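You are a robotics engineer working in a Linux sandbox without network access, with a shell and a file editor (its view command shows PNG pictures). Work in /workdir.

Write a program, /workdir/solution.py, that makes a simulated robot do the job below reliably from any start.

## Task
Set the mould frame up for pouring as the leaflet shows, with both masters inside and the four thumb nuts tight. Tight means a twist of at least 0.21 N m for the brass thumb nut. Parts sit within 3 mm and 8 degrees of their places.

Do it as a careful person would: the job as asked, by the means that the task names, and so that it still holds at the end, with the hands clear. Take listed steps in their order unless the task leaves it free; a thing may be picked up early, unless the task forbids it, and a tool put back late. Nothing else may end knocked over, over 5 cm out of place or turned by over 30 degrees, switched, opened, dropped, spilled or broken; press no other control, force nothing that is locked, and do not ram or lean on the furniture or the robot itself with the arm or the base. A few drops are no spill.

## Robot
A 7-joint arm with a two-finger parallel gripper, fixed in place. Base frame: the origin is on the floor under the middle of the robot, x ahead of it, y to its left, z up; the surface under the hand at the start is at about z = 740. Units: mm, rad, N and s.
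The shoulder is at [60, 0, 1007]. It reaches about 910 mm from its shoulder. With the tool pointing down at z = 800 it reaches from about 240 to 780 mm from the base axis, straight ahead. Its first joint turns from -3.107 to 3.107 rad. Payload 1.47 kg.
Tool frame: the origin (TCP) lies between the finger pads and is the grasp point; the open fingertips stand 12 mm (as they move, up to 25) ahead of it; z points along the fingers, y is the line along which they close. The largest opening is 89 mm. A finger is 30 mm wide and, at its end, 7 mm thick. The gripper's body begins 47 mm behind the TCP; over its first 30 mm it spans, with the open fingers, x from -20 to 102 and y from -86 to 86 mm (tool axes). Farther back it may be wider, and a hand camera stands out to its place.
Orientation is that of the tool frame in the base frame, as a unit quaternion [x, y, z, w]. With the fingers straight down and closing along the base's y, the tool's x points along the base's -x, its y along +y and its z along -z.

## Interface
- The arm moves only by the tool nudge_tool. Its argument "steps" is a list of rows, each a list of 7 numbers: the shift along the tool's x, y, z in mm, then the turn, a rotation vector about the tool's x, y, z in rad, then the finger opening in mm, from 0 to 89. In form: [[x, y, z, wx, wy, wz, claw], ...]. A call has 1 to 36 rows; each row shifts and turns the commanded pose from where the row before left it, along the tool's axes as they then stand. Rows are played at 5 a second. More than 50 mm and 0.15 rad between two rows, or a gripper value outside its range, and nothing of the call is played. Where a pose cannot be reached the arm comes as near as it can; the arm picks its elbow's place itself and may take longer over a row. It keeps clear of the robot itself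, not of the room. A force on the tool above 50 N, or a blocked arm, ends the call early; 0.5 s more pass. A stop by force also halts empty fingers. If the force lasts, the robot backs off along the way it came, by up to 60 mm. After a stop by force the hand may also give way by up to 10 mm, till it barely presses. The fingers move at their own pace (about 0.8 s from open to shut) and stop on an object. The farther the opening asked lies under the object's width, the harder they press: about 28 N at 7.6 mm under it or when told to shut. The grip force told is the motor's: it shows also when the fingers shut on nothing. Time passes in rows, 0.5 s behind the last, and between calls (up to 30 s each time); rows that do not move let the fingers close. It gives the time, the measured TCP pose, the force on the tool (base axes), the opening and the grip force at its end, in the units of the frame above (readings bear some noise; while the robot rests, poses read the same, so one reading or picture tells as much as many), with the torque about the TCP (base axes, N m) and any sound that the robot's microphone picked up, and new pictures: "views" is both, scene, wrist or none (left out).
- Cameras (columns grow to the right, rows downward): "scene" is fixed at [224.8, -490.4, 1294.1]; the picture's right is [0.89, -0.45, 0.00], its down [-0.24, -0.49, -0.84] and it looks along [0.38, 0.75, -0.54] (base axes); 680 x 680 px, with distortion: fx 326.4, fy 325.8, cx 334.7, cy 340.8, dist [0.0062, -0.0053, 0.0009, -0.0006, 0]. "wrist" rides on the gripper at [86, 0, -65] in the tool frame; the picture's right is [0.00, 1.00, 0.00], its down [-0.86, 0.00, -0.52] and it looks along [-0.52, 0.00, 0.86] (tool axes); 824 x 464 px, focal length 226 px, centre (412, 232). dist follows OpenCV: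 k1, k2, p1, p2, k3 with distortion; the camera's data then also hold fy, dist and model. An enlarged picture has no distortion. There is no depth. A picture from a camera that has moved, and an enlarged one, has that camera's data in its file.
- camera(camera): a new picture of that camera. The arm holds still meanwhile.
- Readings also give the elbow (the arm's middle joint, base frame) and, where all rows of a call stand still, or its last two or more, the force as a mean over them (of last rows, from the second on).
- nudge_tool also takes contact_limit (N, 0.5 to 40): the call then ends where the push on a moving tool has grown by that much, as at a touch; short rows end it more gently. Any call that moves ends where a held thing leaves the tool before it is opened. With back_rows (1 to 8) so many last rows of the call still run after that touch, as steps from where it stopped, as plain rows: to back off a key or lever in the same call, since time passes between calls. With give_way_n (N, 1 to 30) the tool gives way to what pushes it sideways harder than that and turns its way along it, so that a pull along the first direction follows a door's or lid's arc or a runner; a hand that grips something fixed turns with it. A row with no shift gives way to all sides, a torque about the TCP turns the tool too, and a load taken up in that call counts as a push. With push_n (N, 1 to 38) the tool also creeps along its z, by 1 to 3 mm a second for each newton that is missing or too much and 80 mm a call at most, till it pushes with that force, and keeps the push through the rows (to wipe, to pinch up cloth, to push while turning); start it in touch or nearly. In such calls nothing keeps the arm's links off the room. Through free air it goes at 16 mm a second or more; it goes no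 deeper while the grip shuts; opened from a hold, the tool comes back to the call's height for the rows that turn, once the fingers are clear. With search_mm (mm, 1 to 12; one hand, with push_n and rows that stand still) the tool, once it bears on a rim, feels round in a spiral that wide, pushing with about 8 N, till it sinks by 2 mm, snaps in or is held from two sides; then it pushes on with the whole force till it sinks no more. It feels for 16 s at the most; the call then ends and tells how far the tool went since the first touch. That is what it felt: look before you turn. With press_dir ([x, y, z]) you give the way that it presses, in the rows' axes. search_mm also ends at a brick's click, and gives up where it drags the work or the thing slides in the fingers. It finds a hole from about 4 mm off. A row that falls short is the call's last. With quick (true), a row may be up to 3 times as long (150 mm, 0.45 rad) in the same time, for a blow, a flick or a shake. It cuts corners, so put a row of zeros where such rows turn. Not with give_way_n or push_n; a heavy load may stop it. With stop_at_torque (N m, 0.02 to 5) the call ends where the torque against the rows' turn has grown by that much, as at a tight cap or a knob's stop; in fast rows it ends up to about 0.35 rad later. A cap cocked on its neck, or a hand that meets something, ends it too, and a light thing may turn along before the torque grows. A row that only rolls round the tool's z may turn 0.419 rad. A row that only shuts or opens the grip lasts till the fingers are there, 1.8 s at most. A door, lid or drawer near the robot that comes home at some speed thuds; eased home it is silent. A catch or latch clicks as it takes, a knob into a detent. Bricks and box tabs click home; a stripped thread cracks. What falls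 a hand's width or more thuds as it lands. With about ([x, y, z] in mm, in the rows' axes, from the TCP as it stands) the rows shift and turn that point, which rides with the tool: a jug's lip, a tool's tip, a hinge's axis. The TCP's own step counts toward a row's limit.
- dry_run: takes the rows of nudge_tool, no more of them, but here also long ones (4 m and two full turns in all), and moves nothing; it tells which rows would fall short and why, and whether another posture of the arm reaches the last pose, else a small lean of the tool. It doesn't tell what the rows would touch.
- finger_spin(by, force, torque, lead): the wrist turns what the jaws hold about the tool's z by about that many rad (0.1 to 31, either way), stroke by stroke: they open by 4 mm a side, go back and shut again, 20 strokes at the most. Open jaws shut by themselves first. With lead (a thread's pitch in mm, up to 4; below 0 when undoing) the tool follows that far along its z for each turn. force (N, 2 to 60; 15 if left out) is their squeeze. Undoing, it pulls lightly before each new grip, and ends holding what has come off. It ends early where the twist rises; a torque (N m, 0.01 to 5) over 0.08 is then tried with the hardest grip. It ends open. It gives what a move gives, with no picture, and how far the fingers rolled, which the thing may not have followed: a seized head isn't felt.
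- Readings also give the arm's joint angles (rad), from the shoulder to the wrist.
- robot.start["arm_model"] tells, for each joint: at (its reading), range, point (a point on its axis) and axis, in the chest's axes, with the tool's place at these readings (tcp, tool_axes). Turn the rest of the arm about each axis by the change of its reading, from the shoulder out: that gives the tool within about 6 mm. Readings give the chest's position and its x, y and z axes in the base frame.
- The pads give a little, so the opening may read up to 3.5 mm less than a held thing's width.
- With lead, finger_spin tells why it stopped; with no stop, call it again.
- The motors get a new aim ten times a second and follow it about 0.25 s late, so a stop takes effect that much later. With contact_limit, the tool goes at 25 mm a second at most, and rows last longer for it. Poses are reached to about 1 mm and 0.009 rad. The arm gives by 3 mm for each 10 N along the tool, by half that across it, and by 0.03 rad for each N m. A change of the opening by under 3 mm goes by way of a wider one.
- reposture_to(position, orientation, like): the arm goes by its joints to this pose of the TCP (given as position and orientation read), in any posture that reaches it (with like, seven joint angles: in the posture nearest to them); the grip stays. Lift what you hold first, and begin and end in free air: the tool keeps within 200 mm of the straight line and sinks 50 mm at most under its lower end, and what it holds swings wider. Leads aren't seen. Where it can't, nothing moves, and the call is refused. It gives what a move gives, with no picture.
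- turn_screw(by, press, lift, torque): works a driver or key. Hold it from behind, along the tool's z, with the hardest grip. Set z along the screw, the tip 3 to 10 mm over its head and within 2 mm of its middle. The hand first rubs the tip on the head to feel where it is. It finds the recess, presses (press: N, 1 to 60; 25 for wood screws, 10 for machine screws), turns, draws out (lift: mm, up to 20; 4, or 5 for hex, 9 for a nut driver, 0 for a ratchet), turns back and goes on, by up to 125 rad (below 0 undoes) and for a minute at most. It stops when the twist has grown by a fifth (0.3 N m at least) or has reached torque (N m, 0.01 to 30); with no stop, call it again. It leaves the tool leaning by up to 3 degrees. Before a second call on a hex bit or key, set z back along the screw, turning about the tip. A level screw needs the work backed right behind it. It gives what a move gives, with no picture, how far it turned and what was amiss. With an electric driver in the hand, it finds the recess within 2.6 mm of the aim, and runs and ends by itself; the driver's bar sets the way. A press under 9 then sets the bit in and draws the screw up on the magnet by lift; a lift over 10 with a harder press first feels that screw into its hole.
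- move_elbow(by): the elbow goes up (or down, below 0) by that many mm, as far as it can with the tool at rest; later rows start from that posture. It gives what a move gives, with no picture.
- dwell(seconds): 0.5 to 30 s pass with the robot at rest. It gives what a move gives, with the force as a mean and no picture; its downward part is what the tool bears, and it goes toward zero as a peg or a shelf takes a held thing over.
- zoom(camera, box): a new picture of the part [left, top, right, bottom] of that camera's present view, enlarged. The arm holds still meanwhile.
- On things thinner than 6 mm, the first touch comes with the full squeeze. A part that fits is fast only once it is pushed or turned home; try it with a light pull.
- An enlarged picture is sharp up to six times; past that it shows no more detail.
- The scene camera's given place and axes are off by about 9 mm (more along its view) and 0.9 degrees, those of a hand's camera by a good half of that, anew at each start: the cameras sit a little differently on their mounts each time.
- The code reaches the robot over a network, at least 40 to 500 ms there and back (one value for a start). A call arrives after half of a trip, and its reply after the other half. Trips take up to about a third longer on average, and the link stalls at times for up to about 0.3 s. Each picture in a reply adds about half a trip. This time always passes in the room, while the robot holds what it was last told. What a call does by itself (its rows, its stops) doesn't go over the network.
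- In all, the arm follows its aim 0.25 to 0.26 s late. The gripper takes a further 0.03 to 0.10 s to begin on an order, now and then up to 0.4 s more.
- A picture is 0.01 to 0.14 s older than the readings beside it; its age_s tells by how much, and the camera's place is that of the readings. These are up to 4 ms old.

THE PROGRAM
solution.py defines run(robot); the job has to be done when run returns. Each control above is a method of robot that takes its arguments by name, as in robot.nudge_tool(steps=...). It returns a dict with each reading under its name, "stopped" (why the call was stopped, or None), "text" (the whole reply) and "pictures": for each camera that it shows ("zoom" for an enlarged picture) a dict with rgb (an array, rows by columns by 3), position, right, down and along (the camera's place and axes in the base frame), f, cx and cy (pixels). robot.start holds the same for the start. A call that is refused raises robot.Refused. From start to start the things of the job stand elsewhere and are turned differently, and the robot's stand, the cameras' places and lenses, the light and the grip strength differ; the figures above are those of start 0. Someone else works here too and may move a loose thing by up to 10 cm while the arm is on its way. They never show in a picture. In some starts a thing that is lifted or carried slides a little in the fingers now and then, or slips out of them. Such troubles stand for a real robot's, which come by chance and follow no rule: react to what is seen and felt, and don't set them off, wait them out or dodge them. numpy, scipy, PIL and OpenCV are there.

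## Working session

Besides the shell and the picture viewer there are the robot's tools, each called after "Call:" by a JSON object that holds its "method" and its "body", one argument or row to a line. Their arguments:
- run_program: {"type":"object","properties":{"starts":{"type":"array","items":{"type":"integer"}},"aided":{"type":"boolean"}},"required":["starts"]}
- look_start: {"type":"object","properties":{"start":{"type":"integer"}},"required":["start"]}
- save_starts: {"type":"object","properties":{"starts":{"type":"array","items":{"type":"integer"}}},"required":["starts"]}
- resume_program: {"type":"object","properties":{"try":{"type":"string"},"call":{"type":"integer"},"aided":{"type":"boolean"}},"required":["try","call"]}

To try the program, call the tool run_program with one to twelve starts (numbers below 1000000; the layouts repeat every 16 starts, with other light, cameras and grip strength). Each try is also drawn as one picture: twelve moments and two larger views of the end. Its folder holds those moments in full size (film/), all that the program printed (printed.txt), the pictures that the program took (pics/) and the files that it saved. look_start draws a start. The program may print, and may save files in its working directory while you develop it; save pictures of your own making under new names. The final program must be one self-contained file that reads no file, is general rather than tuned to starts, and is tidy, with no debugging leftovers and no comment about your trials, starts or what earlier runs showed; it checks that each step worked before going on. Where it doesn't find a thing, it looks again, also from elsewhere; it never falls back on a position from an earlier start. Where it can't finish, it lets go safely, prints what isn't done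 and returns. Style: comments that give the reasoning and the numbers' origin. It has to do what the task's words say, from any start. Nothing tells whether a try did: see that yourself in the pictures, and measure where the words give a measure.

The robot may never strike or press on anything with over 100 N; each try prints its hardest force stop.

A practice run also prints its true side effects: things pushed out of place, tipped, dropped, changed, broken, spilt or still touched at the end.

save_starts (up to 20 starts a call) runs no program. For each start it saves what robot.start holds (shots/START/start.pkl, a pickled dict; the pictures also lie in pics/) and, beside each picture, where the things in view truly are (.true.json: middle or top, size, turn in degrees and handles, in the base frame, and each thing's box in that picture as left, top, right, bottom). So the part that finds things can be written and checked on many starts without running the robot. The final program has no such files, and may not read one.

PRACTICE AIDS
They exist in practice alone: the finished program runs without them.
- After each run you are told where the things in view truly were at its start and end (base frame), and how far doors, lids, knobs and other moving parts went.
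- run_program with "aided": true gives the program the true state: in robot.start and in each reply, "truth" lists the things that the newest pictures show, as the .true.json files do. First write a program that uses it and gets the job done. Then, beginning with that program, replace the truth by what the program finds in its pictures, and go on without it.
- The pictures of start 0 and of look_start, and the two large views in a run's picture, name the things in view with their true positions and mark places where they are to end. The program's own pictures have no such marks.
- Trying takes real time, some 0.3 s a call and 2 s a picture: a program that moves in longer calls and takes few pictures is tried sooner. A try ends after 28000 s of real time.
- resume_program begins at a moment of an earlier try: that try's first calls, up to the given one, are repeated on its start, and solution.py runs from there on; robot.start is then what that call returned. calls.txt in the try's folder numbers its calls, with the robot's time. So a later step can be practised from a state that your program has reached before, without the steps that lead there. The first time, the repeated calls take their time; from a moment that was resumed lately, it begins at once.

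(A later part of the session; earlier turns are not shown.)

```bash
cd /workdir; cat dev/src/a_head.py dev/src/b_parts.py
```

```text
"""Sets the mould frame up for pouring, in the leaflet's order.

Keys, masters, corner posts, short walls, long walls, top plate, thumb nuts, funnel.

All finding is done with the wrist camera, whose mount is first calibrated on the mould's floor. Things are found
roughly by colour in wide pictures, then to a few tenths of a millimetre by fitting their outline in enlarged ones.
Each part is looked at before the grasp, in the fingers and in its place. Units: mm, rad, N, s.
"""
import functools
import itertools

import cv2
import numpy as np
from scipy.optimize import least_squares
from scipy.spatial import ConvexHull
from scipy.spatial.transform import Rotation

X, Y, Z = np.eye(3)
DEG = np.pi / 180


class Trouble(Exception):
    """A step did not work out; the text says which and how."""


# ---------------------------------------------------------------------------------------------------------------------
# Geometry
# ---------------------------------------------------------------------------------------------------------------------

def norm(v):
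    return np.linalg.norm(v, axis=-1)


def unit(v):
    return v / np.maximum(norm(v), 1e-9)[..., None]


def wrap(angle, period=2 * np.pi):
    return (angle + period / 2) % period - period / 2


def turn(vector):
    return cv2.Rodrigues(np.asarray(vector, float))[0]


def turn_vector(matrix):
    return Rotation.from_matrix(matrix).as_rotvec()


def level(angle):
    """The horizontal unit vector with this heading."""
    return np.array([np.cos(angle), np.sin(angle), 0.0])


def heading(v):
    return np.arctan2(v[1], v[0])


class Pose:
    """A rigid frame: place p and axes R (as columns). Calling it takes points from that frame to its parent."""

    def __init__(self, p=(0, 0, 0), R=np.eye(3)):
        self.p, self.R = np.array(p, float), np.array(R, float)

    def __call__(self, points):
        return np.asarray(points, float) @ self.R.T + self.p

    def __matmul__(self, other):
        return Pose(self(other.p), self.R @ other.R)

    def inv(self):
        return Pose(-self.p @ self.R, self.R.T)

    def shifted(self, by):
        return Pose(self.p + by, self.R)

    def turned(self, vector, about):
        R = turn(vector)
        return Pose(R @ (self.p - about) + about, R @ self.R)

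    @property
    def yaw(self):
        return heading(self.R[:, 0])

    @property
    def lean(self):
        """The angle between its z axis and straight up."""
        return np.arccos(np.clip(self.R[2, 2], -1, 1))


def upright(p, yaw=0.0):
    return Pose(p, turn(Z * yaw))


def tool_axes(yaw, tilt=0.0):
    """Fingers down with the camera toward the heading yaw, then swung by tilt toward the camera's side."""
    return turn(Z * yaw) @ np.diag([1.0, -1.0, -1.0]) @ turn(Y * tilt)


def box(x, y, z):
    """The corners of a box; each extent is (from, to) or a half width."""
    return np.array(list(itertools.product(*[(-e, e) if np.isscalar(e) else e for e in (x, y, z)])), float)


def lathe(*profile, sides=32):
    """The corners of a convex solid of revolution with this (radius, height) profile."""
    ring = np.array([level(a) for a in np.arange(sides) * 2 * np.pi / sides])
    return np.concatenate([ring * r + Z * h for r, h in profile])


class Solid:
    """A shape made of convex pieces, each given by its corners."""

    def __init__(self, *pieces):
        self.pieces = pieces
        self.hulls = [ConvexHull(piece) for piece in pieces]
        self.planes = [np.unique(hull.equations.round(5), axis=0) for hull in self.hulls]
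        self.corners = np.concatenate(pieces)
        self.middle = (self.corners.min(0) + self.corners.max(0)) / 2
        self.size = np.ptp(self.corners, axis=0)

    def hides(self, eye, points, margin=0.0):
        """Which points lie behind the solid, grown by margin, for this eye (all in the solid's frame)."""
        hidden = np.zeros(len(points), bool)
        for planes in self.planes:
            outside = planes[:, :3] @ eye + planes[:, 3] - margin
            closing = (eye - points) @ planes[:, :3].T
            crossing = outside / np.where(abs(closing) < 1e-9, 1e-9, closing)
            enters = np.where(closing >= 0, crossing, 0).max(1)
            leaves = np.where(closing < 0, crossing, 1).min(1)
            hidden |= np.maximum(enters, 0) < np.minimum(leaves, 1)
        return hidden

    def skin(self, spacing):
        """Points that cover the surface, at most about this far apart."""
        points = []
        for piece, hull in zip(self.pieces, self.hulls):
            for a, b, c in piece[hull.simplices]:
                n = int(max(norm(b - a), norm(c - a), norm(c - b)) / spacing * 1.5) + 1
                i, j = np.nonzero(np.add.outer(np.arange(n + 1), np.arange(n + 1)) <= n)
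                points.append(a + np.outer(i / n, b - a) + np.outer(j / n, c - a))
        points = np.concatenate([self.corners] + points)
        return points[np.unique(np.round(points / spacing * 1.3), axis=0, return_index=True)[1]]


# ---------------------------------------------------------------------------------------------------------------------
# The hand and the things of the job
# ---------------------------------------------------------------------------------------------------------------------

def gripper_boxes(opening):
    """The hand as boxes (frame, half sizes) in the tool frame, measured in pictures of it from two sides."""
    tip, half = tip_reach(opening), opening / 2

    def block(x, y, z):
        corners = box(x, y, z)
        return Pose(corners.mean(0)), np.ptp(corners, axis=0) / 2

    def link(a, b, wide):
        a, b = np.array([0, *a]), np.array([0, *b])
        return Pose((a + b) / 2, turn(X * np.arctan2(*(b - a)[:0:-1]))), np.array([wide, norm(b - a) / 2 + 5, 6])

    boxes = [block(22, 52, (-70, -47)), block(38, 52, (-190, -70)),  # body
             block((-57, -30), 25, (-120, -78)),  # connector
             block((66, 110), 16, (-102, -55)), block((30, 80), 6, (-125, -80)),  # camera and its bracket
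             block(48, 48, (-300, -190))]  # wrist
    knuckle = np.array([52 + 0.3 * opening, -38 - 0.3 * opening])
    for side in (1, -1):
        inner, outer = (side * (half + 11), tip - 46), (side * (half + 26), tip - 61)
        boxes += [block(15.5, (side * half, side * (half + 7)), (tip - 39, tip)),  # pad
                  block(8, (side * (half + 7), side * (half + 13.5)), (tip - 46, tip - 8)),  # its backing
                  link(inner, (side * 20, -76), 14), link(inner, outer, 9), link(outer, knuckle * (side, 1), 9)]
    return boxes


@functools.cache
def gripper_solid(opening):
    """What the hand's own camera can see of the hand."""
    boxes = gripper_boxes(opening)
    return Solid(*[frame(box(*half)) for frame, half in boxes[:1] + boxes[6:]])


def rim(height, depth, outlines=(), holes=(), spacing=3.0):
    """Points along the edges of a level face, the way out of the face at each, and how deep its side walls go.

    An outline is a list of corners with the face on its left; a hole is (x, y, radius).
    """
    points, outward = [], []
    for corners in outlines:
        corners = np.array([(*corner, height) for corner in corners], float)
        for a, b in zip(corners, np.roll(corners, -1, 0)):
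            n = max(2, int(norm(b - a) / spacing))
            points += [a + (b - a) * (i + 1) / (n + 1) for i in range(n)]
            outward += [np.cross(unit(b - a), Z)] * n
    for x, y, radius in holes:
        n = max(16, int(2 * np.pi * radius / spacing))
        for angle in np.arange(n) * 2 * np.pi / n:
            points.append((x, y, height) + radius * level(angle))
            outward.append(-level(angle))
    return np.array(points), np.array(outward), depth


def mirrored(*corners):
    """The whole outline of a shape with two mirror lines, from its corners in the first quadrant."""
    half = list(corners) + [(-x, y) for x, y in corners[::-1]]
    return half + [(-x, -y) for x, y in half]


def chroma(colours):
    """Red and blue against green, as logarithms: these don't change with the brightness."""
    logs = np.log(colours + 6.0)
    return logs[..., 0] - logs[..., 1], logs[..., 2] - logs[..., 1]


def ramp(value, zero, one):
    return np.clip((value - zero) / (one - zero), 0, 1)


def tinted(*tints, strictness=1.0):
    """A function that tells how much colours lean from grey toward one of these (red, blue) chromas, from 0 to 1."""
    def likeness(colours):
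        red, blue = chroma(colours)
        leans = [(red * r + blue * b - strictness * abs(red * b - blue * r)) / (r * r + b * b) for r, b in tints]
        return ramp(np.max(leans, axis=0), 0.25, 0.55)
    return likeness


def black(colours):
    red, blue = chroma(colours)
    return ramp(colours.max(-1), 115, 75) * ramp(np.hypot(red + 0.03, blue - 0.1), 0.35, 0.2)


def acrylic(colours):
    """The clear walls take about a seventh of the red out of what lies behind them."""
    red, blue = chroma(colours)
    return ramp(red + 0.3 * blue, -0.04, -0.085) * ramp(red, -0.42, -0.3) * ramp(abs(blue - 0.1), 0.16, 0.12)


class Kind:
    """A sort of thing. Its frame has the origin under its middle and z up, as it stands in the mould."""

    count = 1
    period = 0.0  # it looks the same when turned by this; 0 if it is round
    rim = None  # the edges to fit, if not the silhouette
    samples = 140  # points on its silhouette
    good = 0.5  # the least quality of a fit that counts as seeing it
    marks = ()  # heights at which it shows its colour to the survey
    width = 0.0  # where the fingers take it
    tips = 0.0  # how high on it the fingertips stand in a straight grip
    waist = 0.0  # the height at which a slanting grip takes it
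    across = 0.0  # the heading of the pads on it

    def __init__(self, name, solid, likeness, **more):
        self.name, self.solid, self.likeness, self.mark_likeness = name, solid, likeness, likeness
        self.radius, self.height = norm(solid.corners[:, :2]).max(), solid.corners[:, 2].max()
        self.__dict__.update(more)

    def skin(self):
        return self.solid.skin(np.clip(self.radius / 20, 3, 10))


# Sizes and colours were measured in calibrated, enlarged pictures of the parts; white paper has a brightness of 200.
TABLE = 740.0
SEAT, FLOOR_TOP, PLATE_SEAT, PLATE_TOP, ROD_TOP = 16.5, 24.0, 76.5, 84.5, 97.0  # heights in the mould frame
RODS = [(x, y) for x in (-65, 65) for y in (-50, 50)]
KEY_HOLES = [(x, y) for x in (-40, 40) for y in (-30, 30)]
FLOOR_HOLES = [(x, y, 5.5) for x, y in KEY_HOLES] + [(-22, 0, 12.5), (24, 0, 9.5)]
RACK_SLOTS = (np.arange(4) - 1.5) * 36.7
LEAFLET_SLOPE = 60 * DEG
ROOM_WALL = 190.0  # behind the leaflet's foot, less 10 mm in case the stand is askew

FLOOR = Kind("mould floor", Solid(box(61.9, 46.9, (SEAT, FLOOR_TOP))), None,
             rim=rim(FLOOR_TOP, 8, [mirrored((61.9, 38.4), (53.4, 38.4), (53.4, 46.9))], FLOOR_HOLES))
BASE = Kind("mould frame base", Solid(box(85, 70, (0, SEAT)), *FLOOR.solid.pieces,
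                                      *[lathe((3, SEAT), (3, ROD_TOP), sides=8) + (*rod, 0) for rod in RODS]), None)
LEAFLET_BOARD = Kind("leaflet", Solid(box((7, 307), 210, (-3, 0))), None,
                     rim=rim(0, 0, [[(7, -210), (307, -210), (307, 210), (7, 210)]], spacing=10))
LEAFLET = Kind("leaflet", Solid(np.r_[box((-4, 170), 214, 0), box((152, 170), 214, (270, 270))]), None)

WOOD = tinted((0.23, -0.33))
RACK = Kind("rack", Solid(box(44.5, 70.5, (0, 20))), acrylic, marks=(22, 40, 62))
CRADLE = Kind("cradle", Solid(box((-49, -37), 70, (0, 14)), box((37, 49), 70, (0, 14))), WOOD)
BLOCK = Kind("wooden block", Solid(box(20, 20, (0, 30))), WOOD, period=np.pi / 2, marks=(10, 25), good=0.4)

KEY = Kind("blue key", Solid(lathe((4.5, 0), (5, 0.6), (5, 8)), lathe((6.9, 8), (6.9, 18.9), (5.7, 20.6), (3, 22))),
           tinted((-0.41, 0.46)), count=4, marks=(10, 17), width=14, tips=9.5, waist=14)
TOADSTOOL = Kind("toadstool master", Solid(lathe((11.8, 0), (11.8, 8), (12.7, 14), (10, 28)),
                                           lathe((16.2, 28.3), (16.2, 31.3), (12.5, 38), (7.1, 42), (2, 44.5))),
                 tinted((0.7, -0.07), (0.1, -0.25)), mark_likeness=tinted((0.7, -0.07)), marks=(32, 38),
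                 width=33, tips=23.5, waist=30, good=0.25)
ACORN = Kind("acorn master", Solid(lathe((8.8, 0), (8.8, 10)), lathe((11.8, 10), (14, 15), (13.8, 20)),
                                   lathe((12.6, 20), (12.6, 31), (10.3, 36), (6, 40), (1, 44))),
             tinted((0.3, -0.52), (0.35, -0.2)), marks=(25, 35), width=25.2, tips=23.5, waist=28)
POST = Kind("corner post", Solid(box(5.4, 5.4, (0, 60)), *[box(3.9, 3.9, (0, 60)) + (x, y, 0)
                                                           for x in (-7.05, 7.05) for y in (-7.05, 7.05)]),
            black, count=4, period=np.pi / 2, marks=(10, 30, 52), width=22, tips=33, waist=48, good=0.35)
SHORT_WALL, LONG_WALL = [Kind(name, Solid(box(half, 2.5, (0, 59))), acrylic, count=2, period=np.pi, samples=400,
                              width=5, tips=37, waist=48, good=0.35)
                         for name, half in (("short wall", 44), ("long wall", 59))]
PLATE = Kind("top plate", Solid(box(12, 37, (0, 8)), *[box(13, 37, (0, 8)) + X * x for x in (-65, 65)],
                                *[box(78, 13, (0, 8)) + Y * y for y in (-50, 50)]),
             tinted((-1.0, 0.1)), period=np.pi, width=24, tips=-4, waist=4, across=np.pi / 2,
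             marks=(20,),
             rim=rim(8, 8, [mirrored((78, 63))] + [np.array(mirrored((20, 37))[::-1]) + (x, 0) for x in (-32, 32)],
                     [(*rod, 4.1) for rod in RODS] + [(0, 0, 5.7)]))
NUT = Kind("thumb nut", Solid(lathe((7, 0), (7, 4.3)), lathe((13.7, 4.3), (13.7, 13.4))),
           tinted((0.21, -0.92), strictness=1.5), count=4, marks=(7, 12), width=27.5, tips=3.5, waist=8.5)
FUNNEL = Kind("funnel", Solid(lathe((4.4, 0), (4.4, 19)), lathe((8.3, 19), (8.3, 23)),
                              lathe((8.3, 23), (20, 39.6), (20, 49.7))),
              tinted((0.75, -1.05)), marks=(35, 45), width=40, tips=36, waist=44.5, good=0.4)


class Thing:
    """Something on the table or in the mould, where it was last seen."""

    def __init__(self, kind, pose):
        self.kind, self.pose = kind, pose

    @property
    def middle(self):
        return self.pose(self.kind.solid.middle)

    @property
    def surroundings(self):
        """The corners of a box round it with 6 mm to spare, to aim an enlarged picture at."""
        return self.pose(self.kind.solid.middle + box(*(self.kind.solid.size / 2 + 6)))

    def covers(self, spot):
        """Whether it stands over this spot of the table."""
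        back = self.pose.inv()
        return Solid(self.kind.solid.corners).hides(back(spot + 500 * Z), back(spot[None] - Z))[0]
```

```bash
cd /workdir; cat dev/src/c_arm.py dev/src/d_view.py
```

```text
# ---------------------------------------------------------------------------------------------------------------------
# The arm
# ---------------------------------------------------------------------------------------------------------------------

SHOULDER = np.array([60.0, 0.0, 1007.0])
WIDE_OPEN = 89.0
ROLL_LIMIT = 2.9  # the last joint ends at 3.05 rad either way


def tip_reach(opening):
    """How far the fingertips stand ahead of the TCP: 12 mm when wide open, and they swing on 55 mm links."""
    return np.sqrt(55.0 ** 2 - (opening / 2 - 9.0) ** 2) - 30.0


def bearing(p):
    return heading(p - SHOULDER)


def wrist_point(tool):
    """Where the forearm ends: by the arm model 247 mm behind the TCP and 76 mm off the tool's axis, robot side."""
    behind = tool.p - 247 * tool.R[:, 2]
    out = level(bearing(behind))
    return behind - 76 * unit(out - tool.R[:, 2] * (out @ tool.R[:, 2]))


def roll_and_swing(tool):
    """The tool's orientation as the wrist's roll (0: camera away from the robot) and a swing from straight down."""
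    axis = np.cross(-Z, tool.R[:, 2])
    swing = unit(axis) * np.arctan2(norm(axis), -tool.R[2, 2])
    return wrap(heading(turn(-swing) @ tool.R[:, 0]) - bearing(tool.p)), swing


def in_reach(tool):
    """Upper arm and forearm together are 649 mm long by the arm model; under 180 mm the elbow folds up."""
    wrist = wrist_point(tool) - SHOULDER
    return 165 < norm(wrist) < 643 and norm(wrist[:2]) > 110 and abs(roll_and_swing(tool)[0]) < ROLL_LIMIT


def way_between(a, b, step=45.0):
    """Poses from a to b on a straight line, one for each row, with the wrist rolling the way that its joint allows."""
    (roll_a, swing_a), (roll_b, swing_b) = roll_and_swing(a), roll_and_swing(b)
    for n in itertools.count(max(1, int(np.ceil(norm(b.p - a.p) / step)), int(abs(roll_b - roll_a) / 0.2))):
        way = [a]
        for s in np.arange(1, n + 1) / n:
            p = a.p + s * (b.p - a.p)
            yaw = bearing(p) + roll_a + s * (roll_b - roll_a)
            way.append(Pose(p, turn(swing_a + s * (swing_b - swing_a)) @ tool_axes(yaw)))
        if all(np.trace(c.R.T @ d.R) > 1 + 2 * np.cos(0.145) for c, d in zip(way, way[1:])):
            return way[1:]


class Arm:
    """Moves the tool by its measured pose and keeps the latest readings."""

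    def __init__(self, robot):
        self.robot = robot
        self.claw = WIDE_OPEN
        self.note(robot.start)

    def note(self, reply):
        self.reply = reply
        self.tool = Pose(reply["position"], Rotation.from_quat(reply["orientation"]).as_matrix())
        self.force = np.array(reply.get("mean force", reply["force"]), float)
        self.width = reply["grip_width"]
        return reply["stopped"]

    def play(self, way, **options):
        """Runs the tool through these poses, a row for each; returns why it was stopped, or None."""
        rows = []
        for a, b in zip([self.tool] + way, way):
            step = a.inv() @ b
            rows.append([round(float(v), 5) for v in (*step.p, *turn_vector(step.R), self.claw)])
        for first in range(0, len(rows), 36):
            if self.note(self.robot.nudge_tool(steps=rows[first:first + 36], **options)):
                break
        return self.reply["stopped"]

    def move(self, goal, step=45.0, **options):
        return self.play(way_between(self.tool, goal, step), **options)

    def rest(self):
        self.note(self.robot.dwell(seconds=0.5))

    def grip(self, opening):
        self.claw = float(np.clip(opening, 0, WIDE_OPEN))
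        self.play([self.tool])

    def settle(self, goal, across=0.3, along=0.8, angle=0.004, tries=8, point=(0, 0, 0)):
        """Corrects the pose until this point of the tool is where the goal puts it.

        A move ends some 0.4 mm off at random, and the joints stick on corrections under 1 mm till these add up, so it
        takes a few tries to land within a fit's play.
        """
        for _ in range(tries):
            miss = goal(point) - self.tool(point)
            twist = norm(turn_vector(goal.R @ self.tool.R.T))
            if norm(miss[:2]) < across and abs(miss[2]) < along and twist < angle:
                break
            self.move(goal if twist > angle / 2 else self.tool.shifted(miss))

    def lift_elbow(self):
        """The elbow drifts sideways over many moves, which uses up the wrist's roll; this brings it back up."""
        elbow = np.array(self.reply["elbow"]) - SHOULDER
        if abs(elbow @ level(bearing(wrist_point(self.tool)) + np.pi / 2)) > 110:
            self.note(self.robot.move_elbow(by=150))

    def unwind(self):
        """Takes the last joint off its stop, where the roll's sign could not be told from the tool's pose."""
        last = self.reply["joint angles"][6]
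        excess = abs(last) - 2.5
        if excess > 0:
            self.play([self.tool @ Pose(R=turn(-Z * np.sign(last) * excess * s)) for s in np.arange(1, 6) / 5])


# ---------------------------------------------------------------------------------------------------------------------
# The wrist camera
# ---------------------------------------------------------------------------------------------------------------------

# The camera in the tool frame as the robot's data give it. Its true seat is found anew at each start.
NOMINAL_MOUNT = Pose([86.26, 0, -64.6], turn(-Y * np.arctan2(0.5169, 0.856)) @ turn(Z * np.pi / 2))


class View:
    """One wrist picture, with the tool's pose and the fingers' opening at that moment."""

    def __init__(self, eye, picture, tool, opening):
        self.eye, self.tool, self.opening = eye, tool, opening
        self.rgb = picture["rgb"]
        self.f = picture["f"]
        self.centre = np.array([picture["cx"], picture["cy"]]) - 0.5  # cx and cy count from the first pixel's corner
        self.size = np.array(self.rgb.shape[1::-1])
        axes = np.column_stack([picture["right"], picture["down"], picture["along"]])
        self.told = Pose(picture["position"], Rotation.from_matrix(axes).as_matrix()) @ NOMINAL_MOUNT.inv()
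        self.axes = turn(turn_vector(tool.R @ self.told.R.T) / 2) @ self.told.R

    @property
    def hand(self):
        """The tool's pose as the mean of the arm's reading and the camera's data, whose noises are independent."""
        return Pose((self.told.p - self.eye.offset + self.tool.p) / 2, self.axes)

    @property
    def camera(self):
        return self.hand @ self.eye.mount

    def project(self, points, camera=None):
        seen = (camera or self.camera).inv()(points)
        return seen[..., :2] / np.maximum(seen[..., 2:], 1.0) * self.f + self.centre

    def rays(self, pixels):
        flat = (np.asarray(pixels, float) - self.centre) / self.f
        return unit(np.concatenate([flat, np.ones_like(flat[..., :1])], -1) @ self.camera.R.T)

    def shows(self, points, border=3):
        """Which points are in the picture and not behind the gripper."""
        pixels = self.project(points)
        shown = ((pixels > border) & (pixels < self.size - 1 - border)).all(-1)
        in_tool = self.hand.inv()(points[shown])
        shown[shown] = ~gripper_solid(round(self.opening)).hides(self.eye.mount.p, in_tool, 0.6)
        return shown

    @property
    def open_part(self):
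        """A mask of the pixels that the gripper leaves free."""
        mask = np.ones(self.rgb.shape[:2], np.uint8)
        for piece in gripper_solid(round(self.opening)).pieces:
            cv2.fillConvexPoly(mask, cv2.convexHull(self.project(piece, self.eye.mount).astype(np.int32)), 0)
        return cv2.erode(mask, np.ones((5, 5)))

    def colours(self, pixels, blur=0.7):
        """The picture's colours at these pixels (an array of rows by columns by 2), freed of the colour cast."""
        image = cv2.GaussianBlur(self.rgb.astype(np.float32), (0, 0), blur)
        pixels = pixels.astype(np.float32)
        sampled = cv2.remap(image, pixels[..., 0], pixels[..., 1], cv2.INTER_LINEAR, borderMode=cv2.BORDER_REPLICATE)
        return sampled * self.eye.gains.astype(np.float32)


class Eye:
    """Takes wrist pictures and holds what is learnt about the camera."""

    def __init__(self, arm):
        self.arm = arm
        self.mount = NOMINAL_MOUNT
        self.gains = np.ones(3)
        self.offset = np.zeros(3)  # the camera's data and the arm's readings differ by a constant of about 1 mm
        self.offsets = []
        self.wide = self.view(arm.robot.start["pictures"]["wrist"])

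    def view(self, picture):
        view = View(self, picture, self.arm.tool, self.arm.width)
        self.offsets.append(view.told.p - view.tool.p)
        self.offset = np.median(self.offsets, axis=0)
        return view

    def look(self, at=None):
        """A wide picture, or the largest enlargement that holds all the points given."""
        self.arm.rest()
        if at is None:
            return self.view(self.arm.robot.camera(camera="wrist")["pictures"]["wrist"])
        size = self.wide.size
        pixels = np.clip(self.wide.project(at, self.arm.tool @ self.mount), 0, size)
        low, high = pixels.min(0), pixels.max(0)
        span = size * np.clip(((high - low) / size).max(), 1 / 6, 0.95)  # past six times there is no more detail
        corner = np.clip((low + high - span) / 2, 0, size - span)
        reply = self.arm.robot.zoom(camera="wrist", box=[float(v) for v in (*corner, *(corner + span))])
        return self.view(reply["pictures"]["zoom"])

    def aimed(self, target, yaw, tilt, distance, off_axis=0.0):
        """The tool's pose from which the target is this far away and off_axis (rad) above the picture's middle."""
        R = tool_axes(yaw, tilt)
        return Pose(target - R @ self.mount(distance * np.array([0, -np.sin(off_axis), np.cos(off_axis)])), R)
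```

```bash
cd /workdir; cat dev/src/e_fit.py dev/src/f_find.py
```

```text
# ---------------------------------------------------------------------------------------------------------------------
# Fitting a thing's outline to pictures
# ---------------------------------------------------------------------------------------------------------------------

def silhouette(solid, view, pose, count=140):
    """Points on the solid's outline in this view (in the solid's frame) and the outward normals in the picture."""
    flat = [view.project(pose(piece)) for piece in solid.pieces]
    loops = [cv2.convexHull(pixels.astype(np.float32), returnPoints=False)[:, 0] for pixels in flat]
    sides = [np.roll(pixels[loop], -1, 0) - pixels[loop] for pixels, loop in zip(flat, loops)]
    outward = [unit(side[:, ::-1] * (1, -1)) for side in sides]
    spacing = max(2.0, 2 * np.ptp(np.concatenate(flat), axis=0).sum() / count)
    points, normals = [], []
    for i, (piece, loop) in enumerate(zip(solid.pieces, loops)):
        run_up = np.r_[0, np.cumsum(norm(sides[i]))]
        place = np.interp(np.arange(spacing / 2, run_up[-1], spacing), run_up, np.arange(len(run_up)))
        k, share = place.astype(int), place[:, None] % 1
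        found = piece[loop[k]] * (1 - share) + piece[np.roll(loop, -1)[k]] * share
        beside = view.project(pose(found)) + 1.5 * outward[i][k]
        free = np.ones(len(k), bool)
        for j in range(len(loops)):
            if j != i:
                free &= ((beside[:, None] - flat[j][loops[j]]) * outward[j]).sum(2).max(1) > 0
        points.append(found[free])
        normals.append(outward[i][k][free])
    return np.concatenate(points), np.concatenate(normals)


def face_edges(rim, view, pose):
    """The edges of a top face: points, outward normals in the picture, and whether a side wall shows beyond each."""
    points, outward, depth = rim
    pixels = view.project(pose(points))
    normals = unit(view.project(pose(points + 0.1 * np.cross(Z, outward))) - pixels)[:, ::-1] * (1, -1)
    normals *= np.sign(((view.project(pose(points + 0.1 * outward)) - pixels) * normals).sum(1))[:, None]
    wall = ((view.project(pose(points - Z * depth)) - pixels) * normals).sum(1)
    clear = (wall < 0.5) | (wall > 3)  # a thinner strip of wall would blur two edges into one
    return points[clear], normals[clear], wall[clear] > 3


class Trace:
    """How much the picture looks like the thing's edge, along lines across each point of its expected outline."""

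    def __init__(self, kind, view, pose, reach, hiders=()):
        if kind.rim is not None:
            points, normals, walled = face_edges(kind.rim, view, pose)
        else:
            points, normals = silhouette(kind.solid, view, pose, kind.samples)
            walled = np.zeros(len(points), bool)
        self.view, self.expected = view, len(points)
        camera = view.camera
        shown = view.shows(pose(points))
        for solid, place in hiders:
            back = place.inv()
            shown[shown] = ~solid.hides(back(camera.p), (back @ pose)(points[shown]), 0.3)
        self.points, self.normals, walled = points[shown], normals[shown], walled[shown]
        self.pixels = view.project(pose(self.points))
        self.scale = view.f / max(camera.inv()(pose(kind.solid.middle))[2], 40.0)  # pixels for each mm
        self.half = int(2 * np.clip(reach * self.scale, 4, 200))  # the lines are sampled at half pixels
        self.strength = np.zeros((0, 2 * self.half + 1))
        if len(self.points):
            steps = np.arange(-self.half - 6, self.half + 7) / 2
            colours = view.colours(self.pixels[:, None] + self.normals[:, None] * steps[:, None])
            inner, outer = colours[:, 4:-8], colours[:, 8:-4]
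            change = np.where(walled[:, None], (inner - outer).mean(2), norm(inner - outer) / 1.5)
            change = np.maximum(change, 0) / ((inner + outer).mean(2) / 2 + 20)
            self.change, self.strength = change, change / (change + 0.06)
            if kind.likeness:
                like = kind.likeness(colours)
                self.strength *= like[:, :-12] * np.where(walled[:, None], 1, 1 - 0.8 * like[:, 12:])

    def offsets(self, pose, camera=None):
        return ((self.view.project(pose(self.points), camera) - self.pixels) * self.normals).sum(1)

    def snap(self, pose, window):
        """Picks, on each line, the best edge within window mm of where this pose puts it."""
        steps = np.arange(-self.half, self.half + 1) / 2
        self.edge, self.weight = np.zeros(len(self.points)), np.zeros(len(self.points))
        if len(self.points):
            away = (steps - self.offsets(pose)[:, None]) / max(window * self.scale, 2.0)
            c = self.change
            peaks = (c[:, 1:-1] >= c[:, :-2]) & (c[:, 1:-1] > c[:, 2:])
            score = (self.strength * np.sqrt(c) * np.maximum(1 - away ** 2 / 2, 0))[:, 1:-1] * peaks
            row, k = np.arange(len(c)), score.argmax(1) + 1
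            before, at, after = c[row, k - 1], c[row, k], c[row, k + 1]
            self.edge = steps[k] + 0.25 * (after - before) / np.maximum(2 * at - before - after, 1e-6)
            self.weight = np.clip((self.strength[row, k] - 0.25) / 0.3, 0, 1) * (score.max(1) > 0)

    def misses(self, pose, camera=None):
        """How far the picked edges are from the pose's outline, in units of what a good fit leaves."""
        return (self.offsets(pose, camera) - self.edge) / np.hypot(0.6, 0.12 * self.scale)


def search_lines(traces, slopes):
    """The change of pose, in units of its spread, that puts most of the outline on edges: a shrinking random search."""
    generator = np.random.default_rng(0)
    free = slopes[0].shape[1]
    tries = np.r_[np.zeros((1, free)), generator.uniform(-2.2, 2.2, (1499, free))]
    for size in (0.5, 0.25, 0.12, 0.06, 0.03):
        score = -0.004 * (tries ** 2).sum(1) * sum(len(slope) for slope in slopes)
        for trace, slope in zip(traces, slopes):
            if len(slope):
                width = 2 * int(np.median(norm(slope)) * size * 0.7) + 3
                soft = cv2.blur(cv2.dilate(trace.strength.astype(np.float32), np.ones((1, width))), (width, 1))
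                k = np.clip((tries @ slope.T * 2 + trace.half + 0.5).astype(int), 0, 2 * trace.half)
                score += soft[np.arange(len(slope)), k].sum(1)
        best = tries[np.argsort(-score)[:20]]
        tries = np.r_[best, np.repeat(best, 30, 0) + generator.normal(0, size / 2, (600, free))]
    return best[0]


class Fit:
    """A thing's pose from its outline in one or more views.

    spread is how far the guess may be off along and about the given axes (0: not at all), turning about pivot.
    quality is the share of the visible outline that lies on edges, seen the share of the outline that is visible.
    """

    def __init__(self, kind, views, guess, spread, axes=np.eye(3), pivot=None, hiders=(), shifts=None):
        spread = np.array(spread, float)
        basis = np.diag(spread)[spread > 0]
        pivot = guess(kind.solid.middle) if pivot is None else pivot

        def posed(change):
            move = change @ basis
            return guess.turned(axes @ move[3:], pivot).shifted((axes if shifts is None else shifts) @ move[:3])

        change, steps = np.zeros(len(basis)), 0.01 * np.eye(len(basis))
        reach = 2.5 * (spread[:3].max() + spread[3:].max() * norm(guess(kind.solid.corners) - pivot).max())
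        traces = [Trace(kind, view, guess, reach, hiders) for view in views]
        if len(basis):
            change = search_lines(traces, [np.array([t.offsets(posed(s)) * 100 for s in steps]).T for t in traces])
        for window in (0.5 + 0.05 * reach, 0.5, 0.35):
            traces = [Trace(kind, view, posed(change), 1.5 * window, hiders) for view in views]
            for trace in traces:
                trace.snap(posed(change), window)
            weight = np.concatenate([trace.weight for trace in traces])
            misses = np.array([np.concatenate([trace.misses(posed(change + s)) for trace in traces])
                               for s in [0, *steps]])
            slope, step = (misses[1:] - misses[0]).T * 100, np.zeros(len(basis))
            for _ in range(8):
                # Neighbouring points share their errors, so that five of them count as one.
                trust = 0.2 * weight / (1 + (misses[0] + slope @ step) ** 2)
                step = -np.linalg.solve(slope.T * trust @ slope + np.eye(len(basis)), slope.T * trust @ misses[0] + change)
            change = change + step
        self.kind, self.pose, self.traces, self.camera = kind, posed(change), traces, views[0].camera
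        self.seen = len(weight) / max(sum(trace.expected for trace in traces), 1)
        self.quality = float(((abs(misses[0] + slope @ step) < 2) & (weight > 0.3)).sum() / max(len(weight), 12))


def top_view(view, centre, half, step=1.0):
    """The picture laid on the level plane through centre, as rows of y and columns of x, and where it shows it."""
    ticks = np.arange(-half, half + step / 2, step)
    points = centre + ticks[None, :, None] * X + ticks[:, None, None] * Y
    pixels = view.project(points)
    shown = cv2.remap(view.open_part, *pixels.astype(np.float32).transpose(2, 0, 1), cv2.INTER_NEAREST) > 0
    shrink = step * view.f / norm(view.camera.p - centre)
    return view.colours(pixels, max(0.5, 0.4 * shrink)), shown


def best_match(image, step, pattern, half, yaws):
    """Where and how turned the pattern (a function of points) best matches a top view: score, shift and yaw."""
    ticks = np.arange(-int(half / step), int(half / step) + 1) * step
    points = ticks[None, :, None] * X + ticks[:, None, None] * Y
    found = []
    for yaw in yaws:
        scores = cv2.matchTemplate(image.astype(np.float32), pattern(points @ turn(Z * yaw)).astype(np.float32),
                                   cv2.TM_CCOEFF_NORMED)
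        row, column = np.unravel_index(scores.argmax(), scores.shape)
        middle = (len(scores) - 1) / 2
        found.append((scores.max(), np.array([column - middle, row - middle, 0]) * step, yaw))
    return max(found, key=lambda match: match[0])


# ---------------------------------------------------------------------------------------------------------------------
# Finding the base, and calibrating the camera on it
# ---------------------------------------------------------------------------------------------------------------------

def on_floor(points):
    x, y = abs(points[..., 0]), abs(points[..., 1])
    inside = (x < 53.4) & (y < 46.9) | (x < 61.9) & (y < 38.4)
    for hole_x, hole_y, radius in FLOOR_HOLES:
        inside &= norm(points[..., :2] - (hole_x, hole_y)) > radius
    return inside


def spot_base(view, near, within, depth_error=0.0):
    """Finds the base by its olive floor, which is greener than the bare metal and the mat round it."""
    image, shown = top_view(view, near + Z * FLOOR_TOP, within + 80, 2.5)
    red, blue = chroma(image)
    green = -red - blue
    green -= np.median(green[shown]) if shown.any() else 0
    # The top plate and the walls are far greener than the floor, and would drown it.
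    green = np.where(shown & (green < 0.3) & (red > -0.2), np.maximum(green, -0.05), 0)
    green += np.random.default_rng(0).normal(0, 0.02, green.shape)  # so that blank patches match nothing
    _, shift, yaw = best_match(green, 2.5, on_floor, 75, np.arange(0, 180, 5) * DEG)
    tilt = depth_error / 1000
    fits = [Fit(FLOOR, [view], upright(near + shift, yaw + flip), (2, 2, depth_error, tilt, tilt, 0.03),
                shifts=np.column_stack([X, Y, unit(view.camera.p - near - shift)])) for flip in (0, np.pi)]
    return max(fits, key=lambda fit: fit.quality)


def calibrate(eye, fits):
    """The camera's mount and the base's pose that agree best with the floor's edges in all these views.

    Each view's pose may be off by its own noise, about 0.1 mm and 0.6 mrad. The mount is told to be off by a few mm
    and half a degree, more along the view; the table is told to be at about z = 740.
    """
    base, traces = fits[-1].pose, [fit.traces[0] for fit in fits]
    spread = np.r_[5, 5, 15, 0.01, 0.01, 0.01, 50, 50, 2, 0.5, np.tile([0.1] * 3 + [0.0006] * 3, len(traces))]

    def unpack(values):
        v = values * spread
        mount = NOMINAL_MOUNT @ Pose(v[:3], turn(v[3:6]))
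        place = upright(np.r_[base.p[:2], TABLE] + v[6:9], base.yaw + v[9])
        return mount, place, [Pose(e[:3], turn(e[3:])) for e in v[10:].reshape(-1, 6)]

    def misses(values, i):
        mount, place, noise = unpack(values)
        return traces[i].misses(place, traces[i].view.hand @ noise[i] @ mount)

    trusts = [0.5 * t.weight / (1 + t.misses(fit.pose, fit.camera) ** 2) for t, fit in zip(traces, fits)]
    values, steps = np.zeros(len(spread)), 1e-3 * np.eye(len(spread))
    for _ in range(4):
        matrix, vector = np.eye(len(values)), values.copy()
        for i, trust in enumerate(trusts):
            own = np.r_[0:10, 10 + 6 * i:16 + 6 * i]
            miss = misses(values, i)
            slope = np.array([misses(values + steps[k], i) - miss for k in own]) * 1e3
            matrix[np.ix_(own, own)] += slope * trust @ slope.T
            vector[own] += slope * trust @ miss
        values -= np.linalg.solve(matrix, vector)
    eye.mount, place, _ = unpack(values)
    return place, np.sqrt(np.mean(values[10:] ** 2))


def crossings(view_a, pixels_a, view_b, pixels_b):
    """Where the rays through matched pixels of two views meet, for the pairs that do meet at a good angle."""
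    a, b, between = view_a.rays(pixels_a), view_b.rays(pixels_b), view_b.camera.p - view_a.camera.p
    across = np.cross(a, b)
    sine = np.maximum(norm(across), 1e-6)
    depth = (np.cross(between, b) * across).sum(1) / sine ** 2
    return (view_a.camera.p + a * depth[:, None])[(abs(across @ between) < 1.5 * sine) & (sine > 0.15) & (depth > 0)]


def spot_leaflet(views):
    """The leaflet's stand (origin mid-foot, x toward its back), from the sloping plane that its print lies in."""
    sift = cv2.SIFT_create(contrastThreshold=0.02)
    marks = [(view, *sift.detectAndCompute(cv2.cvtColor(view.rgb, cv2.COLOR_RGB2GRAY), view.open_part))
             for view in views]
    points = [np.zeros((0, 3))]
    for (a, spots_a, looks_a), (b, spots_b, looks_b) in itertools.combinations(marks, 2):
        if min(len(spots_a), len(spots_b)) > 2:
            pairs = [best for best, second in cv2.BFMatcher().knnMatch(looks_a, looks_b, k=2)
                     if best.distance < 0.75 * second.distance]
            if pairs:
                points.append(crossings(a, [spots_a[m.queryIdx].pt for m in pairs],
                                        b, [spots_b[m.trainIdx].pt for m in pairs]))
    points = np.concatenate(points)
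    points = points[(points[:, 2] > TABLE + 30) & (points[:, 2] < TABLE + 280)]
    if len(points) < 40:
        return None
    # For the right heading all printed points lead down the slope to one foot line.
    yaws = np.arange(-180, 180, 0.5) * DEG
    feet = np.array([level(yaw) for yaw in yaws]) @ points.T - (points[:, 2] - TABLE) / np.tan(LEAFLET_SLOPE)
    counts = np.array([np.histogram(row, 500, (0, 1500))[0] for row in feet])
    row, column = np.unravel_index((counts[:, 1:] + counts[:, :-1]).argmax(), (len(yaws), 499))
    printed = abs(feet[row] - 3 * (column + 1)) < 4
    if printed.sum() < 40:
        return None
    side = np.percentile(points[printed] @ level(yaws[row] + np.pi / 2), (1, 99)).mean()
    guess = upright(Z * TABLE, yaws[row]) @ Pose((np.median(feet[row, printed]), side, 0))
    board = Pose(R=turn(-Y * LEAFLET_SLOPE))
    fit = Fit(LEAFLET_BOARD, views, guess @ board, (1, 30, 0, 0, 0, 0.005), guess.R)
    return fit.pose @ board.inv()


def paper_colour(views, leaflet):
    """The colour of the leaflet's white paper, which takes up most of its area."""
    board = leaflet @ Pose(R=turn(-Y * LEAFLET_SLOPE))
    points = board([(x, y, 0) for x in range(20, 200, 9) for y in range(-190, 190, 9)])
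    colours = [view.colours(view.project(points[None]))[0, view.shows(points)] for view in views]
    return np.percentile(np.concatenate(colours), 60, axis=0)


def likely_spots(kind, views, leaflet, step=3.0):
    """Places on the table where the views agree on a patch of the thing's colour and size, the best first."""
    depths, sides = np.arange(-340, 200, step), np.arange(-560, 560, step)
    grid = leaflet(depths[:, None, None] * X + sides[None, :, None] * Y)
    sums = np.zeros((len(kind.marks), *grid.shape[:2], 2))
    for view in views:
        free = view.open_part
        stand = leaflet(LEAFLET.skin)
        stand = view.project(stand[view.camera.inv()(stand)[:, 2] > 10])
        if len(stand):  # the leaflet shows pictures of all the parts
            cv2.fillConvexPoly(free, cv2.convexHull(stand.astype(np.int32)), 0)
        layers = np.dstack([kind.mark_likeness(view.rgb * view.eye.gains) * free, free]).astype(np.float32)
        for total, height in zip(sums, kind.marks):
            total += cv2.remap(layers, view.project(grid + Z * height).astype(np.float32), None, cv2.INTER_LINEAR)
    share = (sums[..., 0] / np.maximum(sums[..., 1], min(len(views), 1.5))).min(0)
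    size = kind.solid.size[0] / 2 / step
    patch = cv2.GaussianBlur(share, (0, 0), 0.4 * size) - cv2.GaussianBlur(share, (0, 0), 1.8 * size)
    peaks = (patch > 0.12) & (patch == cv2.dilate(patch, np.ones((2 * int(size) + 1,) * 2)))
    order = np.argsort(-patch[peaks])
    return list(zip(grid[peaks][order], patch[peaks][order]))


def fit_standing(kind, views, spot, spread, hiders=()):
    """The best fit of the thing standing near this spot, turned any way."""
    yaws = np.arange(0, kind.period, 0.27) if kind.period else [0.0]
    fits = [Fit(kind, views, upright(spot, yaw), (spread, spread, 0, 0, 0, 0.08 * bool(kind.period)), hiders=hiders)
            for yaw in yaws]
    return max(fits, key=lambda fit: fit.quality)


def nearest_views(views, point, leaflet, most=4):
    """The views that show this point from nearest by."""
    back = leaflet.inv()
    showing = [view for view in views if view.shows(point[None], 10)[0]
               and not LEAFLET.solid.hides(back(view.camera.p), back(point[None]))[0]]
    return sorted(showing, key=lambda view: norm(view.camera.p - point))[:most]


def on_plate(points):
    x, y = abs(points[..., 0]), abs(points[..., 1])
    return (x < 78) & (y < 63) & ~((x > 12) & (x < 52) & (y < 37))


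def spot_plate(views, near, hiders=()):
    """The top plate, lying near this spot on its cradle or on the table."""
    fits = []
    for height in (CRADLE.height, 0):
        image, shown = top_view(views[0], near + Z * (height + PLATE.height), 190, 2.5)
        _, shift, yaw = best_match(PLATE.likeness(image) * shown, 2.5, on_plate, 105, np.arange(0, 180, 4) * DEG)
        fits.append(Fit(PLATE, views, upright(near + Z * height + shift, yaw), (2, 2, 0, 0, 0, 0.03), hiders=hiders))
    return max(fits, key=lambda fit: fit.quality)


def on_rack(points):
    x, y = points[..., 0], points[..., 1]
    return (abs(x) < 44.5) & (abs(y) < 70.5) & (abs(y[..., None] - RACK_SLOTS).min(-1) > 3)


def spot_rack(view, near):
    """The rack and the walls that stand in it, from straight above, where the walls don't hide each other."""
    image, shown = top_view(view, near + Z * RACK.height, 150, 1.5)
    score, shift, yaw = best_match(WOOD(image) * shown, 1.5, on_rack, 90, np.arange(0, 180, 2) * DEG)
    print('rack', round(score, 2), shift.round(), yaw / DEG)
    if score < 0.45:
        return []
    things = [Thing(RACK, upright(near + shift, yaw))]
    for slot in RACK_SLOTS:
        pose = things[0].pose @ Pose((0, slot, 8))
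        for kind in (LONG_WALL, SHORT_WALL):
            # Seen from above, the top corners of a wall stand out over the mat, clear of the rack.
            ends = pose([(side * (kind.radius - inset), 0, 57) for side in (-1, 1) for inset in (3, 5, 7)])
            if acrylic(view.colours(view.project(ends[None]))).mean() > 0.4:
                things.append(Thing(kind, pose))
                break
    return things
```

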